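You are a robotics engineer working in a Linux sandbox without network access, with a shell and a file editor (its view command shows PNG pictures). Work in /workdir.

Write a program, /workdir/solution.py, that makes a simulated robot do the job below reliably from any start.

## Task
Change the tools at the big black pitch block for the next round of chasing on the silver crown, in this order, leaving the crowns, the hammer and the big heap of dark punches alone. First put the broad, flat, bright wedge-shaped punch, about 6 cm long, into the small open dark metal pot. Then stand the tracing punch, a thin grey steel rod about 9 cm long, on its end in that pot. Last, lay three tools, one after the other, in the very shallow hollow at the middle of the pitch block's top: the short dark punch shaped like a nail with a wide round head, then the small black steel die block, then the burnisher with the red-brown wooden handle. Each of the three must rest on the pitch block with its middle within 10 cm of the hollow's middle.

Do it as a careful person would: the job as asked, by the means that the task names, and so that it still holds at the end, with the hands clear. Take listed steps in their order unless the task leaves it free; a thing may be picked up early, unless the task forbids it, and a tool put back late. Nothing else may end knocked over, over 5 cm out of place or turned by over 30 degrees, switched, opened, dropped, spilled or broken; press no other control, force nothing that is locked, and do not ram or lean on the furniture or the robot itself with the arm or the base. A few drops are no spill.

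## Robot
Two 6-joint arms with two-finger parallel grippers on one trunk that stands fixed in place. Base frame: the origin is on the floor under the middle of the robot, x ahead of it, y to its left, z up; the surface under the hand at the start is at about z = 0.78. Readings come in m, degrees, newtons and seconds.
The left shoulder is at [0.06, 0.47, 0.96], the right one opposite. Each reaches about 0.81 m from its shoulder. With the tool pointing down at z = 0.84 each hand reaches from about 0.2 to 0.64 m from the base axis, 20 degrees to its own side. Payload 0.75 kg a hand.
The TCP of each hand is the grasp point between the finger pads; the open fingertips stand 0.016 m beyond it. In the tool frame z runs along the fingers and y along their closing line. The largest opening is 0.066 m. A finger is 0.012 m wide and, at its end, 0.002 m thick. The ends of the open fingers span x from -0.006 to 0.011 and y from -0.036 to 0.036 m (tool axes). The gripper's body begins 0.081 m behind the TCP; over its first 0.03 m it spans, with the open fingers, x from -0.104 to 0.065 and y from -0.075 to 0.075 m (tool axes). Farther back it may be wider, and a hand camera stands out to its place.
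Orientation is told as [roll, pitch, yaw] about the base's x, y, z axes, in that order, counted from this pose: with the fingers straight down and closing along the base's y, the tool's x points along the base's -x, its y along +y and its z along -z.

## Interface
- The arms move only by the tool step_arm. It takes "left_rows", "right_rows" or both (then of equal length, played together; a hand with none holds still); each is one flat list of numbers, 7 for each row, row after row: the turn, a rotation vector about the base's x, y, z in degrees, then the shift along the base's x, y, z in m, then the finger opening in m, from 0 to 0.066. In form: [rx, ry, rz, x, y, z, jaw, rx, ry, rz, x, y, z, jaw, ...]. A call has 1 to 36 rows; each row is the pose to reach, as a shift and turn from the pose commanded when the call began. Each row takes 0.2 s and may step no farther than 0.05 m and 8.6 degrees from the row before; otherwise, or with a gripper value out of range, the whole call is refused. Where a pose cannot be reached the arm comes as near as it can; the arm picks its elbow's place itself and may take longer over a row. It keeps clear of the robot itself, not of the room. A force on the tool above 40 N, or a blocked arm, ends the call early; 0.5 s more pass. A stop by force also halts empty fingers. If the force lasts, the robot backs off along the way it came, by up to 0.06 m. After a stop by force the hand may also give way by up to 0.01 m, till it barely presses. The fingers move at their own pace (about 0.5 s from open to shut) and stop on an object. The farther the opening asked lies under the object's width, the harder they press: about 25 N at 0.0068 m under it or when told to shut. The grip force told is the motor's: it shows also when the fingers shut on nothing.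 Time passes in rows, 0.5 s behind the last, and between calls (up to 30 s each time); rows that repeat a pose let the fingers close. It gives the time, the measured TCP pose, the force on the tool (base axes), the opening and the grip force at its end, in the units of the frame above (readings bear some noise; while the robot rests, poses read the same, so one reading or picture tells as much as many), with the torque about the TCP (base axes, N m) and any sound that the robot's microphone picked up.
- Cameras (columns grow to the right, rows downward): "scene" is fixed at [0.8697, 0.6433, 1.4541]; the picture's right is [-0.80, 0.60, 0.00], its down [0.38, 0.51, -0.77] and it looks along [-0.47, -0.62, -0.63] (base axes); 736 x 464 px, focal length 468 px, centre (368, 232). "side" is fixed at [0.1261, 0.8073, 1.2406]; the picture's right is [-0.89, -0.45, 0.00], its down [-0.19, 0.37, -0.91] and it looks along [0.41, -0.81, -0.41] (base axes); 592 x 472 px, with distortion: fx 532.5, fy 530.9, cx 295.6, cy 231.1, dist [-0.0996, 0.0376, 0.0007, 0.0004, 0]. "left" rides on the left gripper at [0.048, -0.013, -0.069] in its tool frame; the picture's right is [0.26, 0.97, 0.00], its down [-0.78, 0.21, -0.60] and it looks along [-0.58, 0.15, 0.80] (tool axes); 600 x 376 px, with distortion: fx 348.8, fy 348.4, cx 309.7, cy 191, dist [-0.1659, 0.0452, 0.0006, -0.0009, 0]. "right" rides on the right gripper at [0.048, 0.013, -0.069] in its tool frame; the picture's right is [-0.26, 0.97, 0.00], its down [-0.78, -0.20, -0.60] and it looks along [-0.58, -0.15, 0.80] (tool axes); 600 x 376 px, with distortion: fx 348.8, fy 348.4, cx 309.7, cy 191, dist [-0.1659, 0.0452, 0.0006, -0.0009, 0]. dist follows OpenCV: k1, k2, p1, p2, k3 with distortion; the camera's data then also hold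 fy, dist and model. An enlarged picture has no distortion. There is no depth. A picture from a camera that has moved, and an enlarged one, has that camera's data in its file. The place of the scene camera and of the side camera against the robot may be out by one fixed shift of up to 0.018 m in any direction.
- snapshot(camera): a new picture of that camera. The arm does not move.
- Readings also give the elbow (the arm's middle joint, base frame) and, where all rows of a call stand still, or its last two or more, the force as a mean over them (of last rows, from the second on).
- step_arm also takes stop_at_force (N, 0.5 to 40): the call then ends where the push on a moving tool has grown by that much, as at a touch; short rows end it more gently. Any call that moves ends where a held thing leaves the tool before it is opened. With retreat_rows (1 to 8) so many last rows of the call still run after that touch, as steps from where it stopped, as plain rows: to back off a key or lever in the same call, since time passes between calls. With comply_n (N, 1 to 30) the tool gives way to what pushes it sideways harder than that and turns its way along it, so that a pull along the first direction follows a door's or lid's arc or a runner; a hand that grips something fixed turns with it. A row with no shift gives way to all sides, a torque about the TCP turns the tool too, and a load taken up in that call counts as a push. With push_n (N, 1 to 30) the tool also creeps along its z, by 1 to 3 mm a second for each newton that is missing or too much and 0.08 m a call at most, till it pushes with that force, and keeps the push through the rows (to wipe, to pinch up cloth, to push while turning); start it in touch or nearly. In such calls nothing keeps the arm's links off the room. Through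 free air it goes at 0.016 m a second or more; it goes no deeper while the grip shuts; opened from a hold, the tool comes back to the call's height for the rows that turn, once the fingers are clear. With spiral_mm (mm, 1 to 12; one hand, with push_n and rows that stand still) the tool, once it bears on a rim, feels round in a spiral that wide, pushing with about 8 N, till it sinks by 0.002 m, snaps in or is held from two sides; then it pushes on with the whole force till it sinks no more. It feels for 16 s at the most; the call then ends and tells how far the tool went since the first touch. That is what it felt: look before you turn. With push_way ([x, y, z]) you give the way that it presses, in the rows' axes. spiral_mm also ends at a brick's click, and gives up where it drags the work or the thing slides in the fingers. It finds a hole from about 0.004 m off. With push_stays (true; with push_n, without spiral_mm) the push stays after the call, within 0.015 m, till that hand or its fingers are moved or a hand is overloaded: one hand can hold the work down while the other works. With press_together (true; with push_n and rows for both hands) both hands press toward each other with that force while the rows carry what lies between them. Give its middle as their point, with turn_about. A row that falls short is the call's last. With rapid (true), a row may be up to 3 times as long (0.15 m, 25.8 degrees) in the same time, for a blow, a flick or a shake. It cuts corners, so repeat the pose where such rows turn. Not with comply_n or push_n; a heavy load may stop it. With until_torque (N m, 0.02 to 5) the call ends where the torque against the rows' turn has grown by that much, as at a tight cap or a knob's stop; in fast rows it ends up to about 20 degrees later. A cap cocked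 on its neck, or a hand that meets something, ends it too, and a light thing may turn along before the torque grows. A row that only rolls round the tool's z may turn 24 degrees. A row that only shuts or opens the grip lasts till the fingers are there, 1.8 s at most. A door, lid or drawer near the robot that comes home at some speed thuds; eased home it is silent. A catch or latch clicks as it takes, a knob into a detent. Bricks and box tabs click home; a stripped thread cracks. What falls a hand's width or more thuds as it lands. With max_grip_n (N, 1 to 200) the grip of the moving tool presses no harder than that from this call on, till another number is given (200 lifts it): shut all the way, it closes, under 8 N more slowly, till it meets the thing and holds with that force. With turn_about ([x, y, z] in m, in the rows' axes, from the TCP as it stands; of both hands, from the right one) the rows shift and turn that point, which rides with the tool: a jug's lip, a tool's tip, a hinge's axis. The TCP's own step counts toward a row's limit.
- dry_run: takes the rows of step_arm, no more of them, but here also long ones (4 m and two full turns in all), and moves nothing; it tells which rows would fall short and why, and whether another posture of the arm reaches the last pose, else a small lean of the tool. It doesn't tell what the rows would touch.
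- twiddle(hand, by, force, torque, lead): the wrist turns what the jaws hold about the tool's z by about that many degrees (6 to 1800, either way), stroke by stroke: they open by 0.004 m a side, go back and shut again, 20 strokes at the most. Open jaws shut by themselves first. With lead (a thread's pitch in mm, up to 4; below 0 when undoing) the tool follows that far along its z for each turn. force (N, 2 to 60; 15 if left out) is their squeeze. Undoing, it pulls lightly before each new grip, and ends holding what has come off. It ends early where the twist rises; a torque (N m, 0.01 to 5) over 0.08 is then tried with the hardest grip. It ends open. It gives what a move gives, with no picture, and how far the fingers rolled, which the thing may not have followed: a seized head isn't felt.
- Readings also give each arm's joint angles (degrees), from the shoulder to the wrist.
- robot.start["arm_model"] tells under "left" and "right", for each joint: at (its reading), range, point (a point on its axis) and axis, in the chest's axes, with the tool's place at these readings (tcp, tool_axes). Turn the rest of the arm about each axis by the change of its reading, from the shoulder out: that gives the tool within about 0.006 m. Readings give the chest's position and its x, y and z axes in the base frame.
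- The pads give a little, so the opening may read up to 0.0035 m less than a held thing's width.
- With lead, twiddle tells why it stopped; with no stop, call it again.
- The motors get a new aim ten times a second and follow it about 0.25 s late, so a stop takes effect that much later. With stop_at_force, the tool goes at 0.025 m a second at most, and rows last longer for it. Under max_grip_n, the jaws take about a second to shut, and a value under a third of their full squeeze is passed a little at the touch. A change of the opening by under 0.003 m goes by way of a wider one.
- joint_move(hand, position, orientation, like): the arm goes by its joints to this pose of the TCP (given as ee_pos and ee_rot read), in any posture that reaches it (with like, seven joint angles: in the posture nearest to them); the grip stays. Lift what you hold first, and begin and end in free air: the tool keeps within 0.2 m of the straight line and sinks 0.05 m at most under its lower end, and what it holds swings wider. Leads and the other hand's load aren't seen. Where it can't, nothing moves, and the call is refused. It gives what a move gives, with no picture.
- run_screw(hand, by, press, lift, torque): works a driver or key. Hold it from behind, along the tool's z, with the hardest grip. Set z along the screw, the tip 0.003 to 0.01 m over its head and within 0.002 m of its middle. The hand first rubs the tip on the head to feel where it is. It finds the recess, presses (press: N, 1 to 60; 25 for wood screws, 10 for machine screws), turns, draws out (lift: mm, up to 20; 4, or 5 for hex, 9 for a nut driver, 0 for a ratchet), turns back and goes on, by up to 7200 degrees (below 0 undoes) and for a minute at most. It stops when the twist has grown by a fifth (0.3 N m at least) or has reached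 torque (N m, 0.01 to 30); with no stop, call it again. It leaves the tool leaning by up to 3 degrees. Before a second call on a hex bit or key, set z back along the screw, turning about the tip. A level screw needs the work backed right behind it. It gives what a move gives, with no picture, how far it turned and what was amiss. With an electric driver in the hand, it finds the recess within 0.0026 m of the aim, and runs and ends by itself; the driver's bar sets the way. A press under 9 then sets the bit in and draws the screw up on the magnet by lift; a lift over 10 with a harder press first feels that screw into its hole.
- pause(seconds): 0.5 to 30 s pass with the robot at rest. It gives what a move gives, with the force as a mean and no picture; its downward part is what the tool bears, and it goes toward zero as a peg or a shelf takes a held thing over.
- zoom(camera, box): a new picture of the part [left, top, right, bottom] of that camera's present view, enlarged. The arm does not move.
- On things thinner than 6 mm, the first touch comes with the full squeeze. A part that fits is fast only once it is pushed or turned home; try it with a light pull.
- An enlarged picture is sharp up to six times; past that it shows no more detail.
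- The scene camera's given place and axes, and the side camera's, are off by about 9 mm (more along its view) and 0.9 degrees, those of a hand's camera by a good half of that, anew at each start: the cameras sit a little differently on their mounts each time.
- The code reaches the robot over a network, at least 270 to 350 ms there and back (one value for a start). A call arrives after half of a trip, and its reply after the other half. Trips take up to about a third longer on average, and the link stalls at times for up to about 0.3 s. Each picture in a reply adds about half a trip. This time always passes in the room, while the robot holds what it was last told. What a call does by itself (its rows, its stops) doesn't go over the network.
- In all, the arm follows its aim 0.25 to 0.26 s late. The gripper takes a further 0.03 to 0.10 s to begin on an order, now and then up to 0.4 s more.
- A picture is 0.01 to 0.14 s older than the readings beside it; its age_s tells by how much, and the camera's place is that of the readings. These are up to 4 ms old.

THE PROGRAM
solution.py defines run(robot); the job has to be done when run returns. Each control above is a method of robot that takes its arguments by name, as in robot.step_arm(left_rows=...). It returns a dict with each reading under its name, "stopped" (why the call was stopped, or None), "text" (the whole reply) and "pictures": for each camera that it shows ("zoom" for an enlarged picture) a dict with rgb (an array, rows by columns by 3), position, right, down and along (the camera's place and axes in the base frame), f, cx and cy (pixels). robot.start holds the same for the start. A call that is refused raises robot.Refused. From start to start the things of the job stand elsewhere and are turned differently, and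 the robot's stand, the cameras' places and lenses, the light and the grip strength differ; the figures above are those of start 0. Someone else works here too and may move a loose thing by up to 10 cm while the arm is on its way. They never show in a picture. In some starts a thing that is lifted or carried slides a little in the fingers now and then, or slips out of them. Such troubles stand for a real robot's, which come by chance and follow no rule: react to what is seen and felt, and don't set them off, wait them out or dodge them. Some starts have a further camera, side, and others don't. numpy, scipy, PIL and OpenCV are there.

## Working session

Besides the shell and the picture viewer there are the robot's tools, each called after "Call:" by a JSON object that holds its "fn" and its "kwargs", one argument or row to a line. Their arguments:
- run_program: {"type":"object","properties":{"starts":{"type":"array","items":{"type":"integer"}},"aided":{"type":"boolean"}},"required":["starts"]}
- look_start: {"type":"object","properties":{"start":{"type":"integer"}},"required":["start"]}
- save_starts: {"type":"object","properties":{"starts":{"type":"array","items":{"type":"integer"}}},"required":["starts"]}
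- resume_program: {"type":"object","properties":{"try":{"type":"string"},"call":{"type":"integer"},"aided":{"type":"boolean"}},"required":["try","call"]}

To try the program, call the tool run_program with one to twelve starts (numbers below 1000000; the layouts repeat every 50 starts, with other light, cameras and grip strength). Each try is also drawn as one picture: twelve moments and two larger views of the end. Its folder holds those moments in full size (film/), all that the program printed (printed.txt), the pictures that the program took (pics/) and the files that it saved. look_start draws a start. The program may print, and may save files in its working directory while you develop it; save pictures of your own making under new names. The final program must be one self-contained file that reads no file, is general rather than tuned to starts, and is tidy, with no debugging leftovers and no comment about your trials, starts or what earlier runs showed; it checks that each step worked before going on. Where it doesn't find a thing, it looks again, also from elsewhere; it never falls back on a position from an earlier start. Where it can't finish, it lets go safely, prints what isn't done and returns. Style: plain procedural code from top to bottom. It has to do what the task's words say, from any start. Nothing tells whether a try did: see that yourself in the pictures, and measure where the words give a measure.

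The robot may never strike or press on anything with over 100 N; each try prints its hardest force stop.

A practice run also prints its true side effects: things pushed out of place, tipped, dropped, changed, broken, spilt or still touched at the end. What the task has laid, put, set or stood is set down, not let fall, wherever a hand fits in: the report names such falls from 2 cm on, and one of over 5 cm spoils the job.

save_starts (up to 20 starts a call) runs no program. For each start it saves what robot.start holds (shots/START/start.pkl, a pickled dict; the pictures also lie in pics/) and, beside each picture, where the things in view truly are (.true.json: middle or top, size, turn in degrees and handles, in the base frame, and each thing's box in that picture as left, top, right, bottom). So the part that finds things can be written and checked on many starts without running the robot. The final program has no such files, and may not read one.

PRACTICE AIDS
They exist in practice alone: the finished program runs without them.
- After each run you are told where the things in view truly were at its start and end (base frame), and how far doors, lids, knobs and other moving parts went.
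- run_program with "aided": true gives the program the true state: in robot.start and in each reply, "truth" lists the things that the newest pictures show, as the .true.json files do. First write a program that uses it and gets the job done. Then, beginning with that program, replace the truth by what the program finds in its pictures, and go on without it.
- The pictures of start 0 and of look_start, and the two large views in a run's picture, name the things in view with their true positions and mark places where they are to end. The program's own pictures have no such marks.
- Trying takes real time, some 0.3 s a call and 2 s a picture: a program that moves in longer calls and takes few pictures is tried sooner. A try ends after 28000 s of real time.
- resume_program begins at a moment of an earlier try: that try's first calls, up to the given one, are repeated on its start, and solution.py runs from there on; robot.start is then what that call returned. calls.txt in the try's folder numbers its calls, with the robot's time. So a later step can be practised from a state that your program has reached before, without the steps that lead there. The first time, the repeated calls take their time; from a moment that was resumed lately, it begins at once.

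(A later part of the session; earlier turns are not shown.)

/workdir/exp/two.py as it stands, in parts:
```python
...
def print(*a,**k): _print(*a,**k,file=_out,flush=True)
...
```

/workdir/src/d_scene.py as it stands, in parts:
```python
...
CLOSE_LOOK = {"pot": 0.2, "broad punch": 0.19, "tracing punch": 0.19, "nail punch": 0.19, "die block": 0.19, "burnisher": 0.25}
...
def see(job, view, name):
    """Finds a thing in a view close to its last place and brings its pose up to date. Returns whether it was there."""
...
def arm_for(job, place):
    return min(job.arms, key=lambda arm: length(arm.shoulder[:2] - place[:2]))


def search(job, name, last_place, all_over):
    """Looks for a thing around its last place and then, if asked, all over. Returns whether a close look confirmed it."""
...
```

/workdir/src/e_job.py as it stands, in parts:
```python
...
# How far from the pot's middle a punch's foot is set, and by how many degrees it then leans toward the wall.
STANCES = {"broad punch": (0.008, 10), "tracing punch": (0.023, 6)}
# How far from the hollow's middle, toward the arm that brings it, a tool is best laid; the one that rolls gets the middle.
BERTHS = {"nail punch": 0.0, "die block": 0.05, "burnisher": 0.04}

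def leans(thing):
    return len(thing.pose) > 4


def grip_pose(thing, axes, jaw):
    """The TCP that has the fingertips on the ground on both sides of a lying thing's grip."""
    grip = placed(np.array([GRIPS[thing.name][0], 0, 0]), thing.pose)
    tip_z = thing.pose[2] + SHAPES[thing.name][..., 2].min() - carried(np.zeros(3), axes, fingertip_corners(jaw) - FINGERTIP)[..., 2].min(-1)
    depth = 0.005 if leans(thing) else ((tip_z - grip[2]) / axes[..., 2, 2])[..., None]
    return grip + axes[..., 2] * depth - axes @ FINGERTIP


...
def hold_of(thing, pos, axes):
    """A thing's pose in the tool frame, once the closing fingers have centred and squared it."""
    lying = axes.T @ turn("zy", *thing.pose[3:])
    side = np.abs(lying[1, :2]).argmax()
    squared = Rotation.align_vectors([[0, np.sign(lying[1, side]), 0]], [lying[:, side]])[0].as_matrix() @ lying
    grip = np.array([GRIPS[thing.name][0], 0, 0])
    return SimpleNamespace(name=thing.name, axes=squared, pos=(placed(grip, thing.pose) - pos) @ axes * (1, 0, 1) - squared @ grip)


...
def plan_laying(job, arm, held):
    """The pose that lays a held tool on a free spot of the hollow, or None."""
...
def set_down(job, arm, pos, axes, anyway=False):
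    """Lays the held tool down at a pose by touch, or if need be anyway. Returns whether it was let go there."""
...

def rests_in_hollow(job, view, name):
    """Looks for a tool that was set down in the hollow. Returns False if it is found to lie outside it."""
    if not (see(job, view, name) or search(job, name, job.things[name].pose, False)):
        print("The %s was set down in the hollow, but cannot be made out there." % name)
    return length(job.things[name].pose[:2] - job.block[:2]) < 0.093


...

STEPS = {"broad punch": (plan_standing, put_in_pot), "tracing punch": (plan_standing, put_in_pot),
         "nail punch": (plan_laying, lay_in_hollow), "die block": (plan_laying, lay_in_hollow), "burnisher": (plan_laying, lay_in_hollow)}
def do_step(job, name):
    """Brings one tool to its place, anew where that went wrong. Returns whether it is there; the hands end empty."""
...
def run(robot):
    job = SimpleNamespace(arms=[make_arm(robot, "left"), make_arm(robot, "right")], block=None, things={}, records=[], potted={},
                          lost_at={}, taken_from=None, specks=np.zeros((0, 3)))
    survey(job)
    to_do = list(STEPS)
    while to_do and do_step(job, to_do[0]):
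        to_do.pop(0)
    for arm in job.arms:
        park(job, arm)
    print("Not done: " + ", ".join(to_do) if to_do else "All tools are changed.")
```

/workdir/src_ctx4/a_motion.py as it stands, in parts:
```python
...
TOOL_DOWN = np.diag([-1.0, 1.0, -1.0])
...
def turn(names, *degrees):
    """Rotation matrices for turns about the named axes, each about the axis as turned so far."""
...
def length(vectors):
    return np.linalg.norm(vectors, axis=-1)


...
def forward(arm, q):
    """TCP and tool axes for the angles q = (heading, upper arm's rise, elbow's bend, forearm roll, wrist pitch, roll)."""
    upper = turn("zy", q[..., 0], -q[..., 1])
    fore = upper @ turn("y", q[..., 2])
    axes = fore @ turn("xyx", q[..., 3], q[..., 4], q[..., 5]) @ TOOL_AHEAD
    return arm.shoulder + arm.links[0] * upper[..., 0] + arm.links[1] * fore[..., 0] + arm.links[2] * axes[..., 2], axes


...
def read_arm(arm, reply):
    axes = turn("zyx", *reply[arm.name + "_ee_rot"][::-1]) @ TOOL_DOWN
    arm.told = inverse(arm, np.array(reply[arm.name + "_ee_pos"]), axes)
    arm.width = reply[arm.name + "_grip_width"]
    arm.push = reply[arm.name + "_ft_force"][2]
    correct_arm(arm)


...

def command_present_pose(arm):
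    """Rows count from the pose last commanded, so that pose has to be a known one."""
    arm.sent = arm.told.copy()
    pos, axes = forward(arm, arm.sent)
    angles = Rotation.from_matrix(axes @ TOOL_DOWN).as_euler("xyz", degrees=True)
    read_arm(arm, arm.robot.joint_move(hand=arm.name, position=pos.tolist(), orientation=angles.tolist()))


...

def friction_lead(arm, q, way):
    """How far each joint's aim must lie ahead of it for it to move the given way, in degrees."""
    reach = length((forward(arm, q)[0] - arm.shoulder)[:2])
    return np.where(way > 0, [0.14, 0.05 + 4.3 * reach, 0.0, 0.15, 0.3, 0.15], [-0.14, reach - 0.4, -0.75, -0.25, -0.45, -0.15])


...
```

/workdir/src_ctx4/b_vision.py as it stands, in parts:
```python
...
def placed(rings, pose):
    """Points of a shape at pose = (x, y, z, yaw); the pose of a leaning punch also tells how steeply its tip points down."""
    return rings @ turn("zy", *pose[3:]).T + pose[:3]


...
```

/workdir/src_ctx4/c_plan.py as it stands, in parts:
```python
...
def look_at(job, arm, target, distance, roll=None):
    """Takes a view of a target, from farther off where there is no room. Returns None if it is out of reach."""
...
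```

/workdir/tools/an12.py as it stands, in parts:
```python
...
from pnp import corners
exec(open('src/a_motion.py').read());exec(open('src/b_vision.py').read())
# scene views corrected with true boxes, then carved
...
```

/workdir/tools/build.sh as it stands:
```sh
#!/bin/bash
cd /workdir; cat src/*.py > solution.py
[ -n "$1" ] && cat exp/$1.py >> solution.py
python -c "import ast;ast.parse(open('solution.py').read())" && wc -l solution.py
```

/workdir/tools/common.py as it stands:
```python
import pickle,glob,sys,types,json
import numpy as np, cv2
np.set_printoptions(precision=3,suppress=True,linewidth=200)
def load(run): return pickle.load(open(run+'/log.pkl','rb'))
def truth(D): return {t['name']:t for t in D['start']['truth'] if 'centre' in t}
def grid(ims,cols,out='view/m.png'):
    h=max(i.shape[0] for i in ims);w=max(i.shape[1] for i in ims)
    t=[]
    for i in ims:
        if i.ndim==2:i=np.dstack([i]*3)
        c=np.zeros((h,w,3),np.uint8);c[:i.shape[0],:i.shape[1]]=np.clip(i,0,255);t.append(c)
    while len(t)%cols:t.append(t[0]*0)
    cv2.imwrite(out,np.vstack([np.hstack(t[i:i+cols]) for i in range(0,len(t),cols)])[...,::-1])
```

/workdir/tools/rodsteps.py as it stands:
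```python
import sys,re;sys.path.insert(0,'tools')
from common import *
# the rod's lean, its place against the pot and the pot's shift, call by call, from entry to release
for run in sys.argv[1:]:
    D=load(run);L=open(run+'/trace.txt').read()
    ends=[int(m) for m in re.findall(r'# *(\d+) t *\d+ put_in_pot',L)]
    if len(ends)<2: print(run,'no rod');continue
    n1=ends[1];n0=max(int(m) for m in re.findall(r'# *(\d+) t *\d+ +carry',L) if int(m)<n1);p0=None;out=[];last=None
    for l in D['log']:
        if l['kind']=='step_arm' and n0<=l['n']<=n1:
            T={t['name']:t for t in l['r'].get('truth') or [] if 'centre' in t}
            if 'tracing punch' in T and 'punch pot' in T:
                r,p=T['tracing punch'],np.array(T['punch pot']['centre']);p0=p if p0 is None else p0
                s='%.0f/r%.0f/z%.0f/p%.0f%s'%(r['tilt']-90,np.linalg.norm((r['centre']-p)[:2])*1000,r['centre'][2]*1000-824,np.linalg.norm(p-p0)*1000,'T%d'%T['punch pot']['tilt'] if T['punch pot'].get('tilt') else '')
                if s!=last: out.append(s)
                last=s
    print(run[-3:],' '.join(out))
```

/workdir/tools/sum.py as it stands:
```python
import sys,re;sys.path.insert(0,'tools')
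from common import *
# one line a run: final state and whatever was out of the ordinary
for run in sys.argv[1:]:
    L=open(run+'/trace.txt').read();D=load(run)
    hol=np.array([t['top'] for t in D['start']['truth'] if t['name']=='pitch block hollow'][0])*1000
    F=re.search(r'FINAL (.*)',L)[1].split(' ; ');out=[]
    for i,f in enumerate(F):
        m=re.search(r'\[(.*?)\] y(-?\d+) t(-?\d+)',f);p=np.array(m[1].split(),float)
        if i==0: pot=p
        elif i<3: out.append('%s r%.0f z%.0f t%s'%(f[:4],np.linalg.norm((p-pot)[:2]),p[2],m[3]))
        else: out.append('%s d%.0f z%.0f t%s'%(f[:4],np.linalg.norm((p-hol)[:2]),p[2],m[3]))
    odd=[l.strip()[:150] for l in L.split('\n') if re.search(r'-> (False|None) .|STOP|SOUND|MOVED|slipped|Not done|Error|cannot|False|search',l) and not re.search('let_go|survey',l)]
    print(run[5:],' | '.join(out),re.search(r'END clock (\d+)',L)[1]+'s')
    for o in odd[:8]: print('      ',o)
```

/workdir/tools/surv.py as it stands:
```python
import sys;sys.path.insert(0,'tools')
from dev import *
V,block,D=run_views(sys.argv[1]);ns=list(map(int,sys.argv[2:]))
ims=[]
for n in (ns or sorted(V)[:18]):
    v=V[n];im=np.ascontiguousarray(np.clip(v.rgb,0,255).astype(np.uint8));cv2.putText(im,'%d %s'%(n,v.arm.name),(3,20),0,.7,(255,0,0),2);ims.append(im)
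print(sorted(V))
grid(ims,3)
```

```bash
cd /workdir && python tools/rodsteps.py runs/022_* runs/023_*; for r in runs/02[23]_*; do echo -n "${r: -3} "; grep -h "grasp -> True tracing" $r/trace.txt | sed 's/.*tracing punch //; s/#.*//' | tr '\n' ' '; grep -h "INHAND tracing" $r/trace.txt | head -1 | sed 's/.*punch #[0-9]* //' | tr '\n' ' '; grep -h "head_shows" $r/trace.txt | awk '{print $(NF-2)}' | tr '\n' ' '; echo; done; python tools/sum.py runs/02[23]_* | cut -c1-200
```

```text
102 5/r21/z62/p0 6/r27/z19/p4 5/r26/z11/p5 5/r26/z9/p5 5/r26/z6/p5 5/r26/z4/p5 5/r25/z2/p5 6/r25/z0/p5 6/r24/z0/p5 6/r23/z0/p5 6/r24/z0/p5 8/r25/z0/p5
100 3/r18/z64/p0 3/r26/z18/p1 3/r27/z9/p1 3/r26/z7/p1 3/r25/z5/p2 3/r25/z2/p2 3/r25/z0/p2 4/r26/z0/p2 4/r25/z0/p2 4/r26/z0/p2
101 5/r18/z60/p0 5/r26/z16/p1 5/r26/z9/p2 5/r26/z7/p2 5/r26/z4/p3 5/r26/z1/p3 6/r26/z0/p3 6/r25/z0/p3
103 5/r22/z62/p0 5/r26/z18/p6 5/r25/z10/p7 5/r25/z7/p7 5/r25/z6/p7 5/r24/z3/p7 5/r23/z2/p7 5/r23/z0/p7 6/r23/z0/p7 6/r22/z0/p7 7/r22/z0/p7 10/r24/z0/p7
109 5/r20/z62/p0 5/r27/z20/p2 5/r26/z11/p3 5/r26/z9/p3 5/r26/z8/p3 5/r26/z3/p4 5/r25/z1/p4 5/r26/z0/p4 5/r25/z0/p4 6/r24/z0/p4 7/r25/z0/p4
110 5/r18/z58/p0 5/r27/z16/p2 5/r25/z8/p4 5/r25/z4/p4 5/r25/z2/p4 5/r24/z1/p4 5/r23/z0/p4 6/r23/z0/p4 8/r24/z0/p4
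102 w 7.1 held [438.5 -88.4 890.9] y-90 t0 | true [438. -89. 892.] y-91 t4  [-10.3  -0.5  34.6] believed [-9.1  0.  34.9] w 7.1  True True 
100 w 7.2 held [441.4 -37.4 891.9] y-90 t1 | true [440. -41. 891.] y-90 t3  [-12.8  -1.4  35.1] believed [-10.7  -0.   32. ] w 7.2  True True 
101 w 6.5 held [447.4 -39.2 892.4] y-89 t1 | true [444. -39. 892.] y-89 t3  [-8.1 -3.4 31.8] believed [-8.6 -0.  31.7] w 6.5  True True 
103 w 7.9 held [437.7 -86.7 892.7] y-90 t1 | true [442. -90. 892.] y-89 t3  [-12.4   4.3  36.2] believed [-10.4   0.   33.5] w 7.9  True True 
109 w 7.0 held [488.6 -87.9 891.2] y-90 t1 | true [491. -89. 891.] y-91 t4  [-9.   2.4 33.4] believed [-8.4  0.  32.4] w 7.0  True True 
110 w 7.8 held [437.8 -38.1 891. ] y-89 t1 | true [438. -40. 890.] y-91 t4  [-12.8   0.2  34.3] believed [-12.1  -0.   32.3] w 7.8  True True 
022_start102 broa r18 z814 t72 | trac r25 z824 t98 | nail d405 z785 t12 | die  d362 z788 t0 | burn d533 z788 t3 230s
023_start100 broa r16 z813 t67 | trac r26 z824 t94 | nail d407 z785 t12 | die  d397 z788 t0 | burn d524 z788 t3 228s
023_start101 broa r14 z812 t63 | trac r25 z824 t96 | nail d306 z785 t12 | die  d430 z788 t0 | burn d451 z788 t3 235s
023_start103 broa r18 z813 t69 | trac r24 z824 t100 | nail d323 z785 t12 | die  d428 z788 t0 | burn d359 z788 t3 249s
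023_start109 broa r17 z813 t69 | trac r25 z824 t97 | nail d354 z785 t12 | die  d404 z788 t0 | burn d372 z788 t3 233s
023_start110 broa r16 z813 t66 | trac r24 z824 t98 | nail d364 z785 t12 | die  d340 z788 t0 | burn d427 z788 t3 228s
```

```bash
cd /workdir && python - <<'EOF'
p='src/e_job.py';s=open(p).read()
s=s.replace('"tracing punch": (0.023, 6)','"tracing punch": (0.022, 6)')
old=s[s.index("def rests_in_hollow"):s.index("STEPS = {")]
new='''def rests_in_hollow(job, name):
    """Looks for a tool that was set down in the hollow. Returns False if it is found to lie outside it."""
    place = job.things[name].pose[:3]
    if not (see(job, look_at(job, arm_for(job, place), place, CLOSE_LOOK[name]), name) or search(job, name, place, False)):
        print("The %s was set down in the hollow, but cannot be made out there." % name)
    return length(job.things[name].pose[:2] - job.block[:2]) < 0.093


def lay_in_hollow(job, arm):
    """Lays the held tool in the hollow. Returns whether it rests there afterwards."""
    name, plan = arm.held.name, plan_laying(job, arm, arm.held)
    return plan is not None and set_down(job, arm, plan.pos, plan.axes) and rests_in_hollow(job, name)


'''
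s=s.replace(old,new)
s=s.replace('''        to_do.pop(0)
''','''        to_do.pop(0)
    to_do = to_do or [name for name in list(BERTHS)[:-1] if not (rests_in_hollow(job, name) or do_step(job, name))]
''')
s=s.replace('''def leans(thing):
    return len(thing.pose) > 4


''','')
s=s.replace('''    depth = 0.005 if leans(thing) else ((tip_z - grip[2]) / axes[..., 2, 2])[..., None]
''','''    depth = ((tip_z - grip[2]) / axes[..., 2, 2])[..., None]
''')
s=s.replace('''axes.T @ turn("zy", *thing.pose[3:])''','''axes.T @ turn("z", thing.pose[3])''')
open(p,'w').write(s)
p='src/b_vision.py';s=open(p).read()
s=s.replace('''    """Points of a shape at pose = (x, y, z, yaw); the pose of a leaning punch also tells how steeply its tip points down."""
    return rings @ turn("zy", *pose[3:]).T + pose[:3]''','''    """Points of a shape at pose = (x, y, z, yaw)."""
    return rings @ turn("z", pose[3]).T + pose[:3]''')
open(p,'w').write(s)
p='src/a_motion.py';s=open(p).read()
old=s[s.index("def command_present_pose"):s.index("def friction_lead")]
new='''def command(arm, control, **arguments):
    """Makes a call that moves an arm, and takes its readings. Returns what cut it short, or None."""
    try:
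        reply = control(**arguments)
    except arm.robot.Refused as refusal:
        return str(refusal) or "refused"
    read_arm(arm, reply)
    return reply["stopped"] or next((key for key in reply if "out of reach" in key), None)


def command_present_pose(arm):
    """Rows count from the pose last commanded, so that pose has to be a known one."""
    arm.sent = arm.told.copy()
    pos, axes = forward(arm, arm.sent)
    angles = Rotation.from_matrix(axes @ TOOL_DOWN).as_euler("xyz", degrees=True)
    command(arm, arm.robot.joint_move, hand=arm.name, position=pos.tolist(), orientation=angles.tolist())


def send(arm, aims, jaw):
    """Plays joint aims as rows. Returns whether all of them ran."""
    for first in range(0, len(aims), 36):
        part = aims[first:first + 36]
        (pos, axes), (from_pos, from_axes) = forward(arm, part), forward(arm, arm.sent)
        spin = Rotation.from_matrix(axes @ from_axes.T).as_rotvec(degrees=True)
        rows = np.c_[spin, pos - from_pos, np.full(len(pos), jaw)]
        trouble = command(arm, arm.robot.step_arm, **{arm.name + "_rows": rows.ravel().tolist()})
        arm.jaw, arm.sent = jaw, part[-1]
        if trouble:
            print("The %s arm stopped: %s" % (arm.name, trouble))
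            command_present_pose(arm)
            return False
    return True


'''
s=s.replace(old,new)
open(p,'w').write(s)
EOF
grep -n "out of reach" -r runs/*/trace.txt | head -3; tools/build.sh dbg
```

```text
1234 solution.py
```

Call:
{"fn": "run_program", "kwargs": {
  "starts": [152]
}}

```text
start 152: the program ran to its end; ended at 412 s after 212 calls; force stops 0; side effects: none; picture: runs/024_start152/film.png
truly, at the start (base frame, m): broad punch middle [0.48, 0.03, 0.854], turned -90.0 degrees; punch pot middle [0.752, 0.311, 0.807], turned 152.0 degrees; tracing punch middle [0.44, -0.09, 0.854], turned -90.0 degrees; punch pot top [0.752, 0.311, 0.784], turned 152.0 degrees; doming punch middle [0.428, 0.357, 0.785], turned -106.0 degrees; pitch block hollow top [0.555, -0.028, 0.842], turned 90.0 degrees; steel die block middle [0.353, 0.272, 0.788], turned 26.0 degrees; burnisher middle [0.488, -0.557, 0.788], turned -123.0 degrees; pitch block middle [0.518, -0.027, 0.819], turned 90.0 degrees; scale tare button middle [0.594, 0.485, 0.799], slid to -0.0 (shut 0.0, open 0.002)
truly, at the end (base frame, m): broad punch middle [0.766, 0.311, 0.814], turned -179.0 degrees; punch pot middle [0.747, 0.311, 0.807], turned 152.0 degrees; tracing punch middle [0.723, 0.31, 0.824], turned -10.0 degrees; punch pot top [0.747, 0.311, 0.784], turned 152.0 degrees; doming punch middle [0.53, -0.03, 0.847], turned -48.0 degrees; pitch block hollow top [0.555, -0.028, 0.842], turned 90.0 degrees; steel die block middle [0.567, 0.037, 0.85], turned 59.0 degrees; burnisher middle [0.549, -0.08, 0.862], turned 46.0 degrees; scale tare button middle [0.594, 0.485, 0.799], slid to -0.0 (shut 0.0, open 0.002); scale middle [0.68, 0.54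, 0.789], turned -90.0 degrees
truly, parts that move: scale tare button slides from 0 (shut) to 2 (open) mm: -0 at the start, -0 to -0 on the way, -0 at the end
```

Call:
{"fn": "run_program", "kwargs": {
  "starts": [161,162,163,164,165,166,167,168,169,157]
}}

```text
start 161: the program ran to its end; ended at 399 s after 216 calls; force stops 0; side effects: none; picture: runs/025_start161/film.png
truly, at the start (base frame, m): broad punch middle [0.48, 0.08, 0.854], turned -90.0 degrees; punch pot middle [0.75, 0.406, 0.807], turned 85.0 degrees; tracing punch middle [0.44, -0.04, 0.854], turned -90.0 degrees; punch pot top [0.75, 0.406, 0.784], turned 85.0 degrees; doming punch middle [0.519, 0.316, 0.785], turned 68.0 degrees; pitch block hollow top [0.555, 0.022, 0.842], turned 90.0 degrees; steel die block middle [0.416, 0.325, 0.788], turned -87.0 degrees; burnisher middle [0.495, -0.398, 0.788], turned 177.0 degrees; pitch block middle [0.518, 0.023, 0.819], turned 90.0 degrees
truly, at the end (base frame, m): broad punch middle [0.767, 0.411, 0.814], turned -168.0 degrees; punch pot middle [0.749, 0.405, 0.807], turned 85.0 degrees; tracing punch middle [0.726, 0.397, 0.824], turned 19.0 degrees; punch pot top [0.749, 0.405, 0.784], turned 85.0 degrees; doming punch middle [0.548, 0.012, 0.847], turned 134.0 degrees; pitch block hollow top [0.555, 0.022, 0.842], turned 90.0 degrees; steel die block middle [0.566, 0.091, 0.85], turned -31.0 degrees; burnisher middle [0.537, -0.038, 0.864], turned 14.0 degrees; scale tare button middle [0.594, 0.535, 0.799], slid to -0.0 (shut 0.0, open 0.002)
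truly, parts that move: scale tare button slides from 0 (shut) to 2 (open) mm: -0 at the start, -0 to -0 on the way, -0 at the end; far left upper drawer slides from 0 (shut) to 340 (open) mm: 0 at the start, 0 to 0 on the way, 0 at the end

start 162: the program ran to its end; ended at 426 s after 221 calls; force stops 0; side effects: none; picture: runs/025_start162/film.png
truly, at the start (base frame, m): broad punch middle [0.43, 0.08, 0.854], turned -90.0 degrees; punch pot middle [0.69, 0.382, 0.807], turned -146.0 degrees; tracing punch middle [0.39, -0.04, 0.854], turned -90.0 degrees; punch pot top [0.69, 0.382, 0.784], turned -146.0 degrees; doming punch middle [0.437, 0.321, 0.785], turned -44.0 degrees; pitch block hollow top [0.505, 0.022, 0.842], turned 90.0 degrees; steel die block middle [0.366, 0.429, 0.788], turned 43.0 degrees; burnisher middle [0.447, -0.335, 0.788], turned -112.0 degrees; pitch block middle [0.468, 0.023, 0.819], turned 90.0 degrees; silver offcut middle [0.494, 0.055, 0.843], turned 90.0 degrees
truly, at the end (base frame, m): broad punch middle [0.7, 0.377, 0.812], turned 148.0 degrees; punch pot middle [0.688, 0.385, 0.807], turned -147.0 degrees; tracing punch middle [0.671, 0.403, 0.824], turned -40.0 degrees; punch pot top [0.688, 0.385, 0.784], turned -147.0 degrees; doming punch middle [0.485, 0.013, 0.847], turned -44.0 degrees; pitch block hollow top [0.505, 0.022, 0.842], turned 90.0 degrees; steel die block middle [0.516, 0.092, 0.85], turned -137.0 degrees; burnisher middle [0.504, -0.035, 0.86], turned -135.0 degrees; scale tare button middle [0.544, 0.535, 0.799], slid to -0.0 (shut 0.0, open 0.002); scale middle [0.63, 0.59, 0.789], turned -90.0 degrees
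truly, parts that move: scale tare button slides from 0 (shut) to 2 (open) mm: -0 at the start, -0 to -0 on the way, -0 at the end; middle left upper drawer slides from 0 (shut) to 340 (open) mm: 0 at the start, 0 to 0 on the way, 0 at the end

start 163: the program ran to its end; ended at 428 s after 213 calls; force stops 0; side effects: none; picture: runs/025_start163/film.png
truly, at the start (base frame, m): broad punch middle [0.48, 0.03, 0.854], turned -90.0 degrees; punch pot middle [0.67, 0.309, 0.807], turned -70.0 degrees; tracing punch middle [0.44, -0.09, 0.854], turned -90.0 degrees; punch pot top [0.67, 0.309, 0.784], turned -70.0 degrees; doming punch middle [0.445, 0.342, 0.785], turned 55.0 degrees; pitch block hollow top [0.555, -0.028, 0.842], turned 90.0 degrees; steel die block middle [0.374, 0.281, 0.788], turned 42.0 degrees; burnisher middle [0.497, -0.411, 0.788], turned -160.0 degrees; pitch block middle [0.518, -0.027, 0.819], turned 90.0 degrees; silver offcut middle [0.544, 0.005, 0.843], turned 90.0 degrees; scale tare button middle [0.594, 0.485, 0.799], slid to -0.0 (shut 0.0, open 0.002); scale middle [0.68, 0.54, 0.789], turned -90.0 degrees
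truly, at the end (base frame, m): broad punch middle [0.676, 0.302, 0.812], turned 130.0 degrees; punch pot middle [0.667, 0.313, 0.807], turned -69.0 degrees; tracing punch middle [0.652, 0.331, 0.824], turned -50.0 degrees; punch pot top [0.667, 0.313, 0.784], turned -69.0 degrees; doming punch middle [0.534, -0.03, 0.847], turned 135.0 degrees; pitch block hollow top [0.555, -0.028, 0.842], turned 90.0 degrees; steel die block middle [0.563, 0.041, 0.85], turned 136.0 degrees; burnisher middle [0.548, -0.082, 0.862], turned 16.0 degrees; scale tare button middle [0.594, 0.485, 0.799], slid to -0.0 (shut 0.0, open 0.002); scale middle [0.68, 0.54, 0.789], turned -90.0 degrees
truly, parts that move: scale tare button slides from 0 (shut) to 2 (open) mm: -0 at the start, -0 to -0 on the way, -0 at the end

start 164: the program ran to its end; ended at 427 s after 232 calls; force stops 0; side effects: none; picture: runs/025_start164/film.png
truly, at the start (base frame, m): broad punch middle [0.48, 0.08, 0.854], turned -90.0 degrees; punch pot middle [0.643, 0.359, 0.807], turned -130.0 degrees; tracing punch middle [0.44, -0.04, 0.854], turned -90.0 degrees; punch pot top [0.643, 0.359, 0.784], turned -130.0 degrees; doming punch middle [0.523, 0.342, 0.785], turned -125.0 degrees; pitch block hollow top [0.555, 0.022, 0.842], turned 90.0 degrees; steel die block middle [0.419, 0.389, 0.788], turned 77.0 degrees; burnisher middle [0.559, -0.472, 0.788], turned -38.0 degrees; pitch block middle [0.518, 0.023, 0.819], turned 90.0 degrees; silver offcut middle [0.544, 0.055, 0.843], turned 90.0 degrees
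truly, at the end (base frame, m): broad punch middle [0.648, 0.341, 0.814], turned 102.0 degrees; punch pot middle [0.643, 0.359, 0.807], turned -130.0 degrees; tracing punch middle [0.64, 0.383, 0.824], turned -80.0 degrees; punch pot top [0.643, 0.359, 0.784], turned -130.0 degrees; doming punch middle [0.531, 0.018, 0.847], turned 135.0 degrees; pitch block hollow top [0.555, 0.022, 0.842], turned 90.0 degrees; steel die block middle [0.579, 0.076, 0.851], turned -150.0 degrees; burnisher middle [0.551, -0.032, 0.862], turned 45.0 degrees; scale tare button middle [0.594, 0.535, 0.799], slid to -0.0 (shut 0.0, open 0.002); scale middle [0.68, 0.59, 0.789], turned -90.0 degrees
truly, parts that move: scale tare button slides from 0 (shut) to 2 (open) mm: -0 at the start, -0 to -0 on the way, -0 at the end; far left upper drawer slides from 0 (shut) to 340 (open) mm: 0 at the start, 0 to 0 on the way, 0 at the end

start 165: the program ran to its end; ended at 423 s after 217 calls; force stops 0; side effects: none; picture: runs/025_start165/film.png
truly, at the start (base frame, m): broad punch middle [0.48, 0.13, 0.854], turned -90.0 degrees; punch pot middle [0.73, 0.426, 0.807], turned 95.0 degrees; tracing punch middle [0.44, 0.01, 0.854], turned -90.0 degrees; punch pot top [0.73, 0.426, 0.784], turned 95.0 degrees; doming punch middle [0.538, 0.384, 0.785], turned 167.0 degrees; pitch block hollow top [0.555, 0.072, 0.842], turned 90.0 degrees; steel die block middle [0.339, 0.42, 0.788], turned -145.0 degrees; burnisher middle [0.513, -0.463, 0.788], turned -90.0 degrees; pitch block middle [0.518, 0.073, 0.819], turned 90.0 degrees; silver offcut middle [0.544, 0.105, 0.843], turned 90.0 degrees
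truly, at the end (base frame, m): broad punch middle [0.74, 0.422, 0.812], turned 156.0 degrees; punch pot middle [0.727, 0.428, 0.807], turned 95.0 degrees; tracing punch middle [0.708, 0.442, 0.824], turned -27.0 degrees; punch pot top [0.727, 0.428, 0.784], turned 95.0 degrees; doming punch middle [0.532, 0.061, 0.847], turned 135.0 degrees; pitch block hollow top [0.555, 0.072, 0.842], turned 90.0 degrees; steel die block middle [0.568, 0.141, 0.85], turned 47.0 degrees; burnisher middle [0.553, 0.0, 0.865], turned 45.0 degrees; scale tare button middle [0.594, 0.585, 0.799], slid to -0.0 (shut 0.0, open 0.002); silver offcut middle [0.544, 0.105, 0.843], turned 90.0 degrees
truly, parts that move: scale tare button slides from 0 (shut) to 2 (open) mm: -0 at the start, -0 to -0 on the way, -0 at the end

start 166: the program ran to its end; ended at 411 s after 208 calls; force stops 0; side effects: none; picture: runs/025_start166/film.png
truly, at the start (base frame, m): broad punch middle [0.48, 0.03, 0.854], turned -90.0 degrees; punch pot middle [0.63, 0.388, 0.807], turned 39.0 degrees; tracing punch middle [0.44, -0.09, 0.854], turned -90.0 degrees; punch pot top [0.63, 0.388, 0.784], turned 39.0 degrees; doming punch middle [0.533, 0.298, 0.785], turned 5.0 degrees; pitch block hollow top [0.555, -0.028, 0.842], turned 90.0 degrees; steel die block middle [0.407, 0.373, 0.788], turned 59.0 degrees; burnisher middle [0.559, -0.412, 0.788], turned 95.0 degrees; pitch block middle [0.518, -0.027, 0.819], turned 90.0 degrees; silver offcut middle [0.544, 0.005, 0.843], turned 90.0 degrees; scale tare button middle [0.594, 0.485, 0.799], slid to -0.0 (shut 0.0, open 0.002); far left upper drawer middle [0.477, 0.345, 0.637], slid to 0.0 (shut 0.0, open 0.34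)
truly, at the end (base frame, m): broad punch middle [0.639, 0.391, 0.812], turned -162.0 degrees; punch pot middle [0.626, 0.386, 0.807], turned 38.0 degrees; tracing punch middle [0.624, 0.387, 0.815], turned -161.0 degrees; punch pot top [0.626, 0.386, 0.784], turned 38.0 degrees; doming punch middle [0.53, -0.003, 0.847], turned 29.0 degrees; pitch block hollow top [0.555, -0.028, 0.842], turned 90.0 degrees; steel die block middle [0.564, 0.036, 0.85], turned 134.0 degrees; burnisher middle [0.551, -0.076, 0.862], turned 45.0 degrees; scale tare button middle [0.594, 0.485, 0.799], slid to -0.0 (shut 0.0, open 0.002); scale middle [0.68, 0.54, 0.789], turned -90.0 degrees
truly, parts that move: scale tare button slides from 0 (shut) to 2 (open) mm: -0 at the start, -0 to -0 on the way, -0 at the end; far left upper drawer slides from 0 (shut) to 340 (open) mm: 0 at the start, 0 to 0 on the way, 0 at the end

start 167: the program ran to its end; ended at 418 s after 215 calls; force stops 0; side effects: none; picture: runs/025_start167/film.png
truly, at the start (base frame, m): broad punch middle [0.48, 0.03, 0.854], turned -90.0 degrees; punch pot middle [0.507, 0.374, 0.807], turned -8.0 degrees; tracing punch middle [0.44, -0.09, 0.854], turned -90.0 degrees; punch pot top [0.507, 0.374, 0.784], turned -8.0 degrees; doming punch middle [0.427, 0.301, 0.785], turned -92.0 degrees; pitch block hollow top [0.555, -0.028, 0.842], turned 90.0 degrees; steel die block middle [0.359, 0.306, 0.788], turned 150.0 degrees; burnisher middle [0.645, -0.38, 0.788], turned -65.0 degrees; pitch block middle [0.518, -0.027, 0.819], turned 90.0 degrees; silver offcut middle [0.544, 0.005, 0.843], turned 90.0 degrees
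truly, at the end (base frame, m): broad punch middle [0.511, 0.357, 0.814], turned 101.0 degrees; punch pot middle [0.507, 0.374, 0.807], turned -8.0 degrees; tracing punch middle [0.506, 0.398, 0.824], turned -95.0 degrees; punch pot top [0.507, 0.374, 0.784], turned -8.0 degrees; doming punch middle [0.55, 0.038, 0.847], turned 146.0 degrees; pitch block hollow top [0.555, -0.028, 0.842], turned 90.0 degrees; steel die block middle [0.525, -0.028, 0.853], turned 46.0 degrees; burnisher middle [0.554, -0.072, 0.862], turned 31.0 degrees; scale tare button middle [0.594, 0.485, 0.799], slid to -0.0 (shut 0.0, open 0.002); scale middle [0.68, 0.54, 0.789], turned -90.0 degrees
truly, parts that move: scale tare button slides from 0 (shut) to 2 (open) mm: -0 at the start, -0 to -0 on the way, -0 at the end

start 168: the program ran to its end; ended at 408 s after 211 calls; force stops 0; side effects: none; picture: runs/025_start168/film.png
truly, at the start (base frame, m): broad punch middle [0.53, 0.08, 0.854], turned -90.0 degrees; punch pot middle [0.782, 0.407, 0.807], turned -51.0 degrees; tracing punch middle [0.49, -0.04, 0.854], turned -90.0 degrees; punch pot top [0.782, 0.407, 0.784], turned -51.0 degrees; doming punch middle [0.555, 0.348, 0.785], turned 108.0 degrees; pitch block hollow top [0.605, 0.022, 0.842], turned 90.0 degrees; steel die block middle [0.445, 0.318, 0.788], turned 59.0 degrees; burnisher middle [0.541, -0.322, 0.788], turned 150.0 degrees; pitch block middle [0.568, 0.023, 0.819], turned 90.0 degrees; silver offcut middle [0.594, 0.055, 0.843], turned 90.0 degrees; middle left upper drawer middle [0.527, -0.175, 0.637], slid to 0.0 (shut 0.0, open 0.34); scale tare button middle [0.644, 0.535, 0.799], slid to -0.0 (shut 0.0, open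 0.002)
truly, at the end (base frame, m): broad punch middle [0.795, 0.409, 0.813], turned -169.0 degrees; punch pot middle [0.779, 0.406, 0.807], turned -52.0 degrees; tracing punch middle [0.755, 0.401, 0.824], turned 7.0 degrees; punch pot top [0.779, 0.406, 0.784], turned -52.0 degrees; doming punch middle [0.575, 0.017, 0.848], turned 132.0 degrees; pitch block hollow top [0.605, 0.022, 0.842], turned 90.0 degrees; steel die block middle [0.616, 0.086, 0.85], turned 134.0 degrees; burnisher middle [0.566, -0.041, 0.869], turned 14.0 degrees; scale tare button middle [0.644, 0.535, 0.799], slid to -0.0 (shut 0.0, open 0.002)
truly, parts that move: middle left upper drawer slides from 0 (shut) to 340 (open) mm: 0 at the start, 0 to 0 on the way, 0 at the end; scale tare button slides from 0 (shut) to 2 (open) mm: -0 at the start, -0 to -0 on the way, -0 at the end; far left upper drawer slides from 0 (shut) to 340 (open) mm: 0 at the start, 0 to 0 on the way, 0 at the end

start 169: the program ran to its end; ended at 423 s after 224 calls; force stops 0; side effects: none; picture: runs/025_start169/film.png
truly, at the start (base frame, m): broad punch middle [0.48, 0.08, 0.854], turned -90.0 degrees; punch pot middle [0.559, 0.382, 0.807], turned 128.0 degrees; tracing punch middle [0.44, -0.04, 0.854], turned -90.0 degrees; punch pot top [0.559, 0.382, 0.784], turned 128.0 degrees; doming punch middle [0.463, 0.38, 0.785], turned 166.0 degrees; pitch block hollow top [0.555, 0.022, 0.842], turned 90.0 degrees; steel die block middle [0.405, 0.403, 0.788], turned 132.0 degrees; burnisher middle [0.626, -0.434, 0.788], turned 1.0 degrees; pitch block middle [0.518, 0.023, 0.819], turned 90.0 degrees
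truly, at the end (base frame, m): broad punch middle [0.573, 0.376, 0.814], turned 138.0 degrees; punch pot middle [0.557, 0.385, 0.807], turned 129.0 degrees; tracing punch middle [0.539, 0.401, 0.824], turned -47.0 degrees; punch pot top [0.557, 0.385, 0.784], turned 129.0 degrees; doming punch middle [0.541, 0.015, 0.847], turned 149.0 degrees; pitch block hollow top [0.555, 0.022, 0.842], turned 90.0 degrees; steel die block middle [0.553, 0.093, 0.85], turned 150.0 degrees; burnisher middle [0.551, -0.031, 0.862], turned 46.0 degrees; scale tare button middle [0.594, 0.535, 0.799], slid to -0.0 (shut 0.0, open 0.002)
truly, parts that move: scale tare button slides from 0 (shut) to 2 (open) mm: -0 at the start, -0 to -0 on the way, -0 at the end; far left upper drawer slides from 0 (shut) to 340 (open) mm: 0 at the start, 0 to 0 on the way, 0 at the end

start 157: the program ran to its end; ended at 427 s after 219 calls; force stops 0; side effects: none; picture: runs/025_start157/film.png
truly, at the start (base frame, m): broad punch middle [0.48, 0.13, 0.854], turned -90.0 degrees; punch pot middle [0.76, 0.397, 0.807], turned 105.0 degrees; tracing punch middle [0.44, 0.01, 0.854], turned -90.0 degrees; punch pot top [0.76, 0.397, 0.784], turned 105.0 degrees; doming punch middle [0.532, 0.448, 0.785], turned 94.0 degrees; pitch block hollow top [0.555, 0.072, 0.842], turned 90.0 degrees; steel die block middle [0.397, 0.409, 0.788], turned 1.0 degrees; burnisher middle [0.508, -0.485, 0.788], turned -66.0 degrees; pitch block middle [0.518, 0.073, 0.819], turned 90.0 degrees; silver offcut middle [0.544, 0.105, 0.843], turned 90.0 degrees; scale tare button middle [0.594, 0.585, 0.799], slid to -0.0 (shut 0.0, open 0.002)
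truly, at the end (base frame, m): broad punch middle [0.776, 0.395, 0.814], turned 164.0 degrees; punch pot middle [0.758, 0.398, 0.807], turned 105.0 degrees; tracing punch middle [0.737, 0.411, 0.824], turned -30.0 degrees; punch pot top [0.758, 0.398, 0.784], turned 105.0 degrees; doming punch middle [0.555, 0.059, 0.848], turned 150.0 degrees; pitch block hollow top [0.555, 0.072, 0.842], turned 90.0 degrees; steel die block middle [0.565, 0.144, 0.85], turned 46.0 degrees; burnisher middle [0.564, 0.012, 0.861], turned 31.0 degrees; scale tare button middle [0.594, 0.585, 0.799], slid to -0.0 (shut 0.0, open 0.002); silver offcut middle [0.544, 0.105, 0.843], turned 90.0 degrees
truly, parts that move: scale tare button slides from 0 (shut) to 2 (open) mm: -0 at the start, -0 to -0 on the way, -0 at the end
```

```bash
cd /workdir && sed -n 8,48p runs/025_start166/trace.txt | cut -c1-200; for r in runs/025_*; do echo "${r: -3}"; grep -h "False\|None\|stopped\|slipped\|cannot\|SOUND\|STOP\|search" $r/trace.txt | grep -v "let_go\|survey" | cut -c1-170; done
```

```text
      block [554.4 -35.9   0.   -0.2] specks 15 errors [ 1.4  0.4 -0.  -4.4  0.3  0.8  0.2  0.1  0.1  0.2 -0.2 -0.6] [ 1.9 -0.1 -0.  -5.8 -0.5  1.4  0.3  0.5  0.1  0.2 -0.2 -0. ] (cpu 56.0)
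# 42 t   87 plan_pick -> obj broad punch left cost 1.2 tilt 30 head -89 y.z 0.00 x.z -0.50 (cpu 0.1)
# 44 t  121 see -> True broad punch [478.2  25.1 857.4 -90.6] sc 0.79 0.71 0.85 (cpu 0.5)
# 44 t  121 plan_pick -> obj broad punch left cost 1.2 tilt 30 head -91 y.z 0.00 x.z -0.50 (cpu 0.1)
# 46 t  126  lies_still -> True broad punch [478.2  25.1 857.4 -90.6] sc 0.79 0.71 0.85 (cpu 0.2)
# 56 t  140  feel_down -> True aim [478.5  50.3 871.5] miss [-0.1 -1.   1.4] tilt 30 head -91 y.z 0.00 x.z -0.50 (cpu 0.0)
# 58 t  144 grasp -> True broad punch w 15.1 held [476.2  28.  893.2] y-91 t1 (cpu 0.3)
# 59 t  148  carry -> True aim [534.5 351.6 951.9] miss [ 0.2 -1.5  0.1] w 15.1 held [544.1 353.4 924.9] y-158 t78 (cpu 0.0)
# 60 t  148  see -> True pot [630.5 384.  835.4  10.7] sc 0.69 0.61 0.70 (cpu 0.6)
# 61 t  152  carry -> True aim [624.2 381.7 910. ] miss [-0.7 -0.4 -2. ] w 15.1 held [633.  384.6 880.9] y-159 t78 (cpu 0.0)
# 71 t  164  feel_down -> True aim [633.5 385.1 842. ] miss [ 0.5 -0.3  2.5] tilt 48 head 20 y.z -0.00 x.z 0.74 held [643.5 388.3 817.4] y-162 t78 (cpu 0.0)
# 73 t  168  let_go -> None  (cpu 0.0)
# 75 t  170   see -> True pot [630.3 383.5 835.3  63.9] sc 0.61 0.70 0.69 (cpu 0.6)
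# 75 t  170  head_shows -> True  (cpu 0.7)
# 75 t  170 put_in_pot -> True  (cpu 1.4)
# 75 t  170 plan_pick -> obj tracing punch left cost 1.8 tilt 42 head -89 y.z 0.00 x.z -0.67 (cpu 0.2)
# 77 t  175 see -> True tracing punch [438.7 -95.6 855.5 -90.6] sc 0.78 0.78 0.79 (cpu 0.7)
# 77 t  175 plan_pick -> obj tracing punch left cost 1.8 tilt 42 head -91 y.z 0.00 x.z -0.67 (cpu 0.2)
# 79 t  182  lies_still -> True tracing punch [438.7 -95.6 855.5 -90.6] sc 0.78 0.78 0.79 (cpu 0.3)
# 88 t  194  feel_down -> True aim [439.  -64.9 868.9] miss [2.  0.3 4. ] tilt 42 head -91 y.z 0.00 x.z -0.67 (cpu 0.0)
# 90 t  198 grasp -> True tracing punch w 6.5 held [440.2 -92.7 892.1] y-91 t1 (cpu 0.4)
# 91 t  203  carry -> True aim [527.8 350.8 944.8] miss [ 0.5 -0.3 -1.5] w 6.5 held [546.8 356.9 913.6] y14 t86 (cpu 0.0)
# 92 t  203  see -> True pot [630.5 384.2 835.5  82.4] sc 0.70 0.69 0.71 (cpu 0.4)
# 93 t  206  carry -> True aim [597.  372.  921.9] miss [-0.8 -0.9 -2. ] w 6.5 held [614.4 377.5 890.2] y16 t86 (cpu 0.0)
#103 t  218  feel_down -> True aim [587.6 368.6 853.9] miss [-0.4  0.6  2.9] tilt 52 head 20 y.z 0.00 x.z 0.78 held [605.4 376.2 827.2] y29 t86 (cpu 0.0)
#105 t  222  let_go -> None  (cpu 0.0)
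#107 t  224   see -> True pot [627.9 382.4 833.5  77.1] sc 0.69 0.71 0.66 (cpu 0.4)
#107 t  224  head_shows -> True  (cpu 0.4)
#107 t  224 put_in_pot -> True  (cpu 0.9)
#107 t  224 plan_pick -> obj nail punch left cost 3.6 tilt 24 head -16 y.z 0.00 x.z -0.41 (cpu 0.8)
#109 t  227 see -> True nail punch [531.1 293.6 785.    5.8] sc 0.85 0.83 0.72 (cpu 0.3)
#109 t  227 plan_pick -> obj nail punch left cost 4.0 tilt 21 head -22 y.z 0.17 x.z 0.30 (cpu 0.9)
#111 t  232  lies_still -> True nail punch [533.  295.9 784.6   2.4] sc 0.83 0.72 0.72 (cpu 0.3)
#120 t  243  feel_down -> True aim [526.8 297.5 797.9] miss [-0.1  1.5  2.8] tilt 21 head -22 y.z 0.17 x.z 0.30 (cpu 0.0)
#122 t  247 grasp -> True nail punch w 7.3 held [532.6 296.5 823.6] y6 t1 (cpu 0.4)
#123 t  252  carry -> True aim [515.9 -20.9 915.5] miss [-1.1  1.1 -3.2] w 7.3 held [523.3 -24.6 897.7] y-30 t-14 (cpu 0.0)
#134 t  265  feel_down -> True aim [515.9 -20.9 865.5] miss [-0.2  0.2  7.1] tilt 32 head -30 y.z -0.00 x.z 0.54 held [524.2 -25.6 858.1] y-30 t-14 (cpu 0.0)
#136 t  269  let_go -> None  (cpu 0.0)
#139 t  280  see -> True nail punch [529.4  -7.  848.8  30.7] sc 0.79 (cpu 0.9)
#139 t  280 lay_in_hollow -> True  (cpu 1.1)
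#139 t  280 plan_pick -> obj die block left cost 1.0 tilt 30 head -120 y.z 0.00 x.z -0.50 (cpu 1.1)
157
161
162
#181 t  357  lies_still -> False burnisher [ 444.4 -334.9  787.6 -111.6] sc 0.84 0.83 0.92 (cpu 0.3)
#181 t  357 grasp -> False burnisher w 65.9 (cpu 0.3)
#185 t  366  lies_still -> False burnisher [ 445.3 -334.6  787.5 -111.6] sc 0.83 0.92 0.89 (cpu 0.3)
163
164
165
166
167
#108 t  228  head_shows -> False  (cpu 0.6)
168
169
#181 t  348  lies_still -> False burnisher [ 624.6 -433.7  787.6    0. ] sc 0.89 0.88 0.90 (cpu 0.3)
#181 t  348 grasp -> False burnisher w 66.0 (cpu 0.4)
#185 t  358  lies_still -> False burnisher [ 624.5 -434.1  787.6   -0.2] sc 0.88 0.90 0.90 (cpu 0.3)
```

```bash
cd /workdir && python tools/surv.py 025_start166 $(grep "see -> True pot" runs/025_start166/trace.txt | sed 's/# *\([0-9]*\).*/\1/') $(grep "lies_still.*tracing" runs/025_start166/trace.txt | sed 's/# *\([0-9]*\).*/\1/')
```

```text
[5, 7, 9, 11, 14, 16, 18, 20, 22, 25, 27, 29, 31, 34, 36, 38, 40, 42, 44, 46, 60, 75, 77, 79, 92, 107, 109, 111, 139, 142, 144, 172, 175, 177, 202, 204, 207]
```

View /workdir/view/m.png

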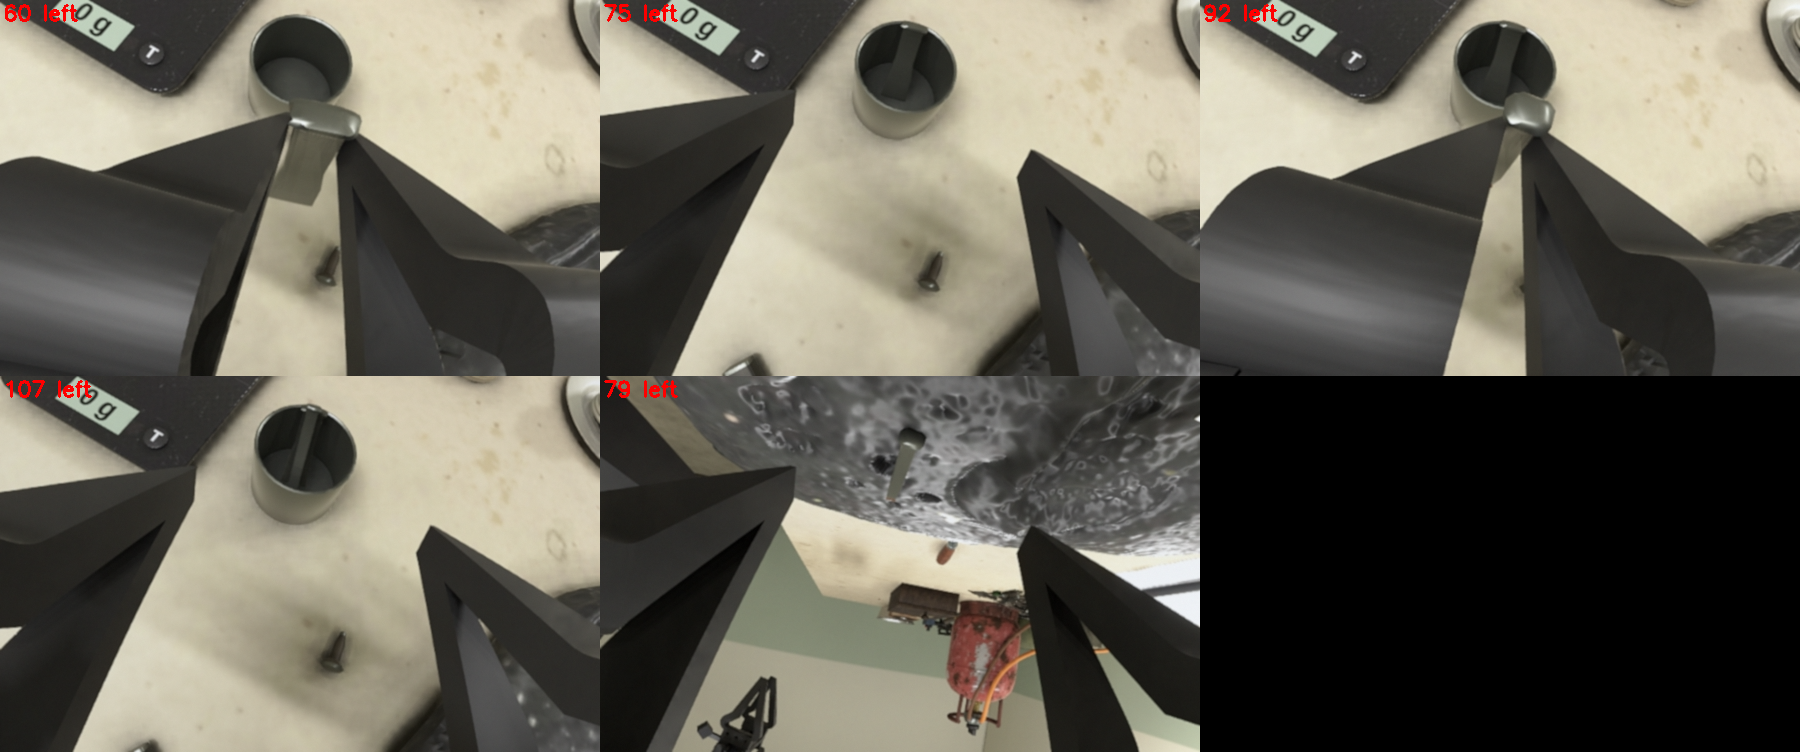

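```bash
cd /workdir && tools/build.sh two
```

```text
1235 solution.py
```

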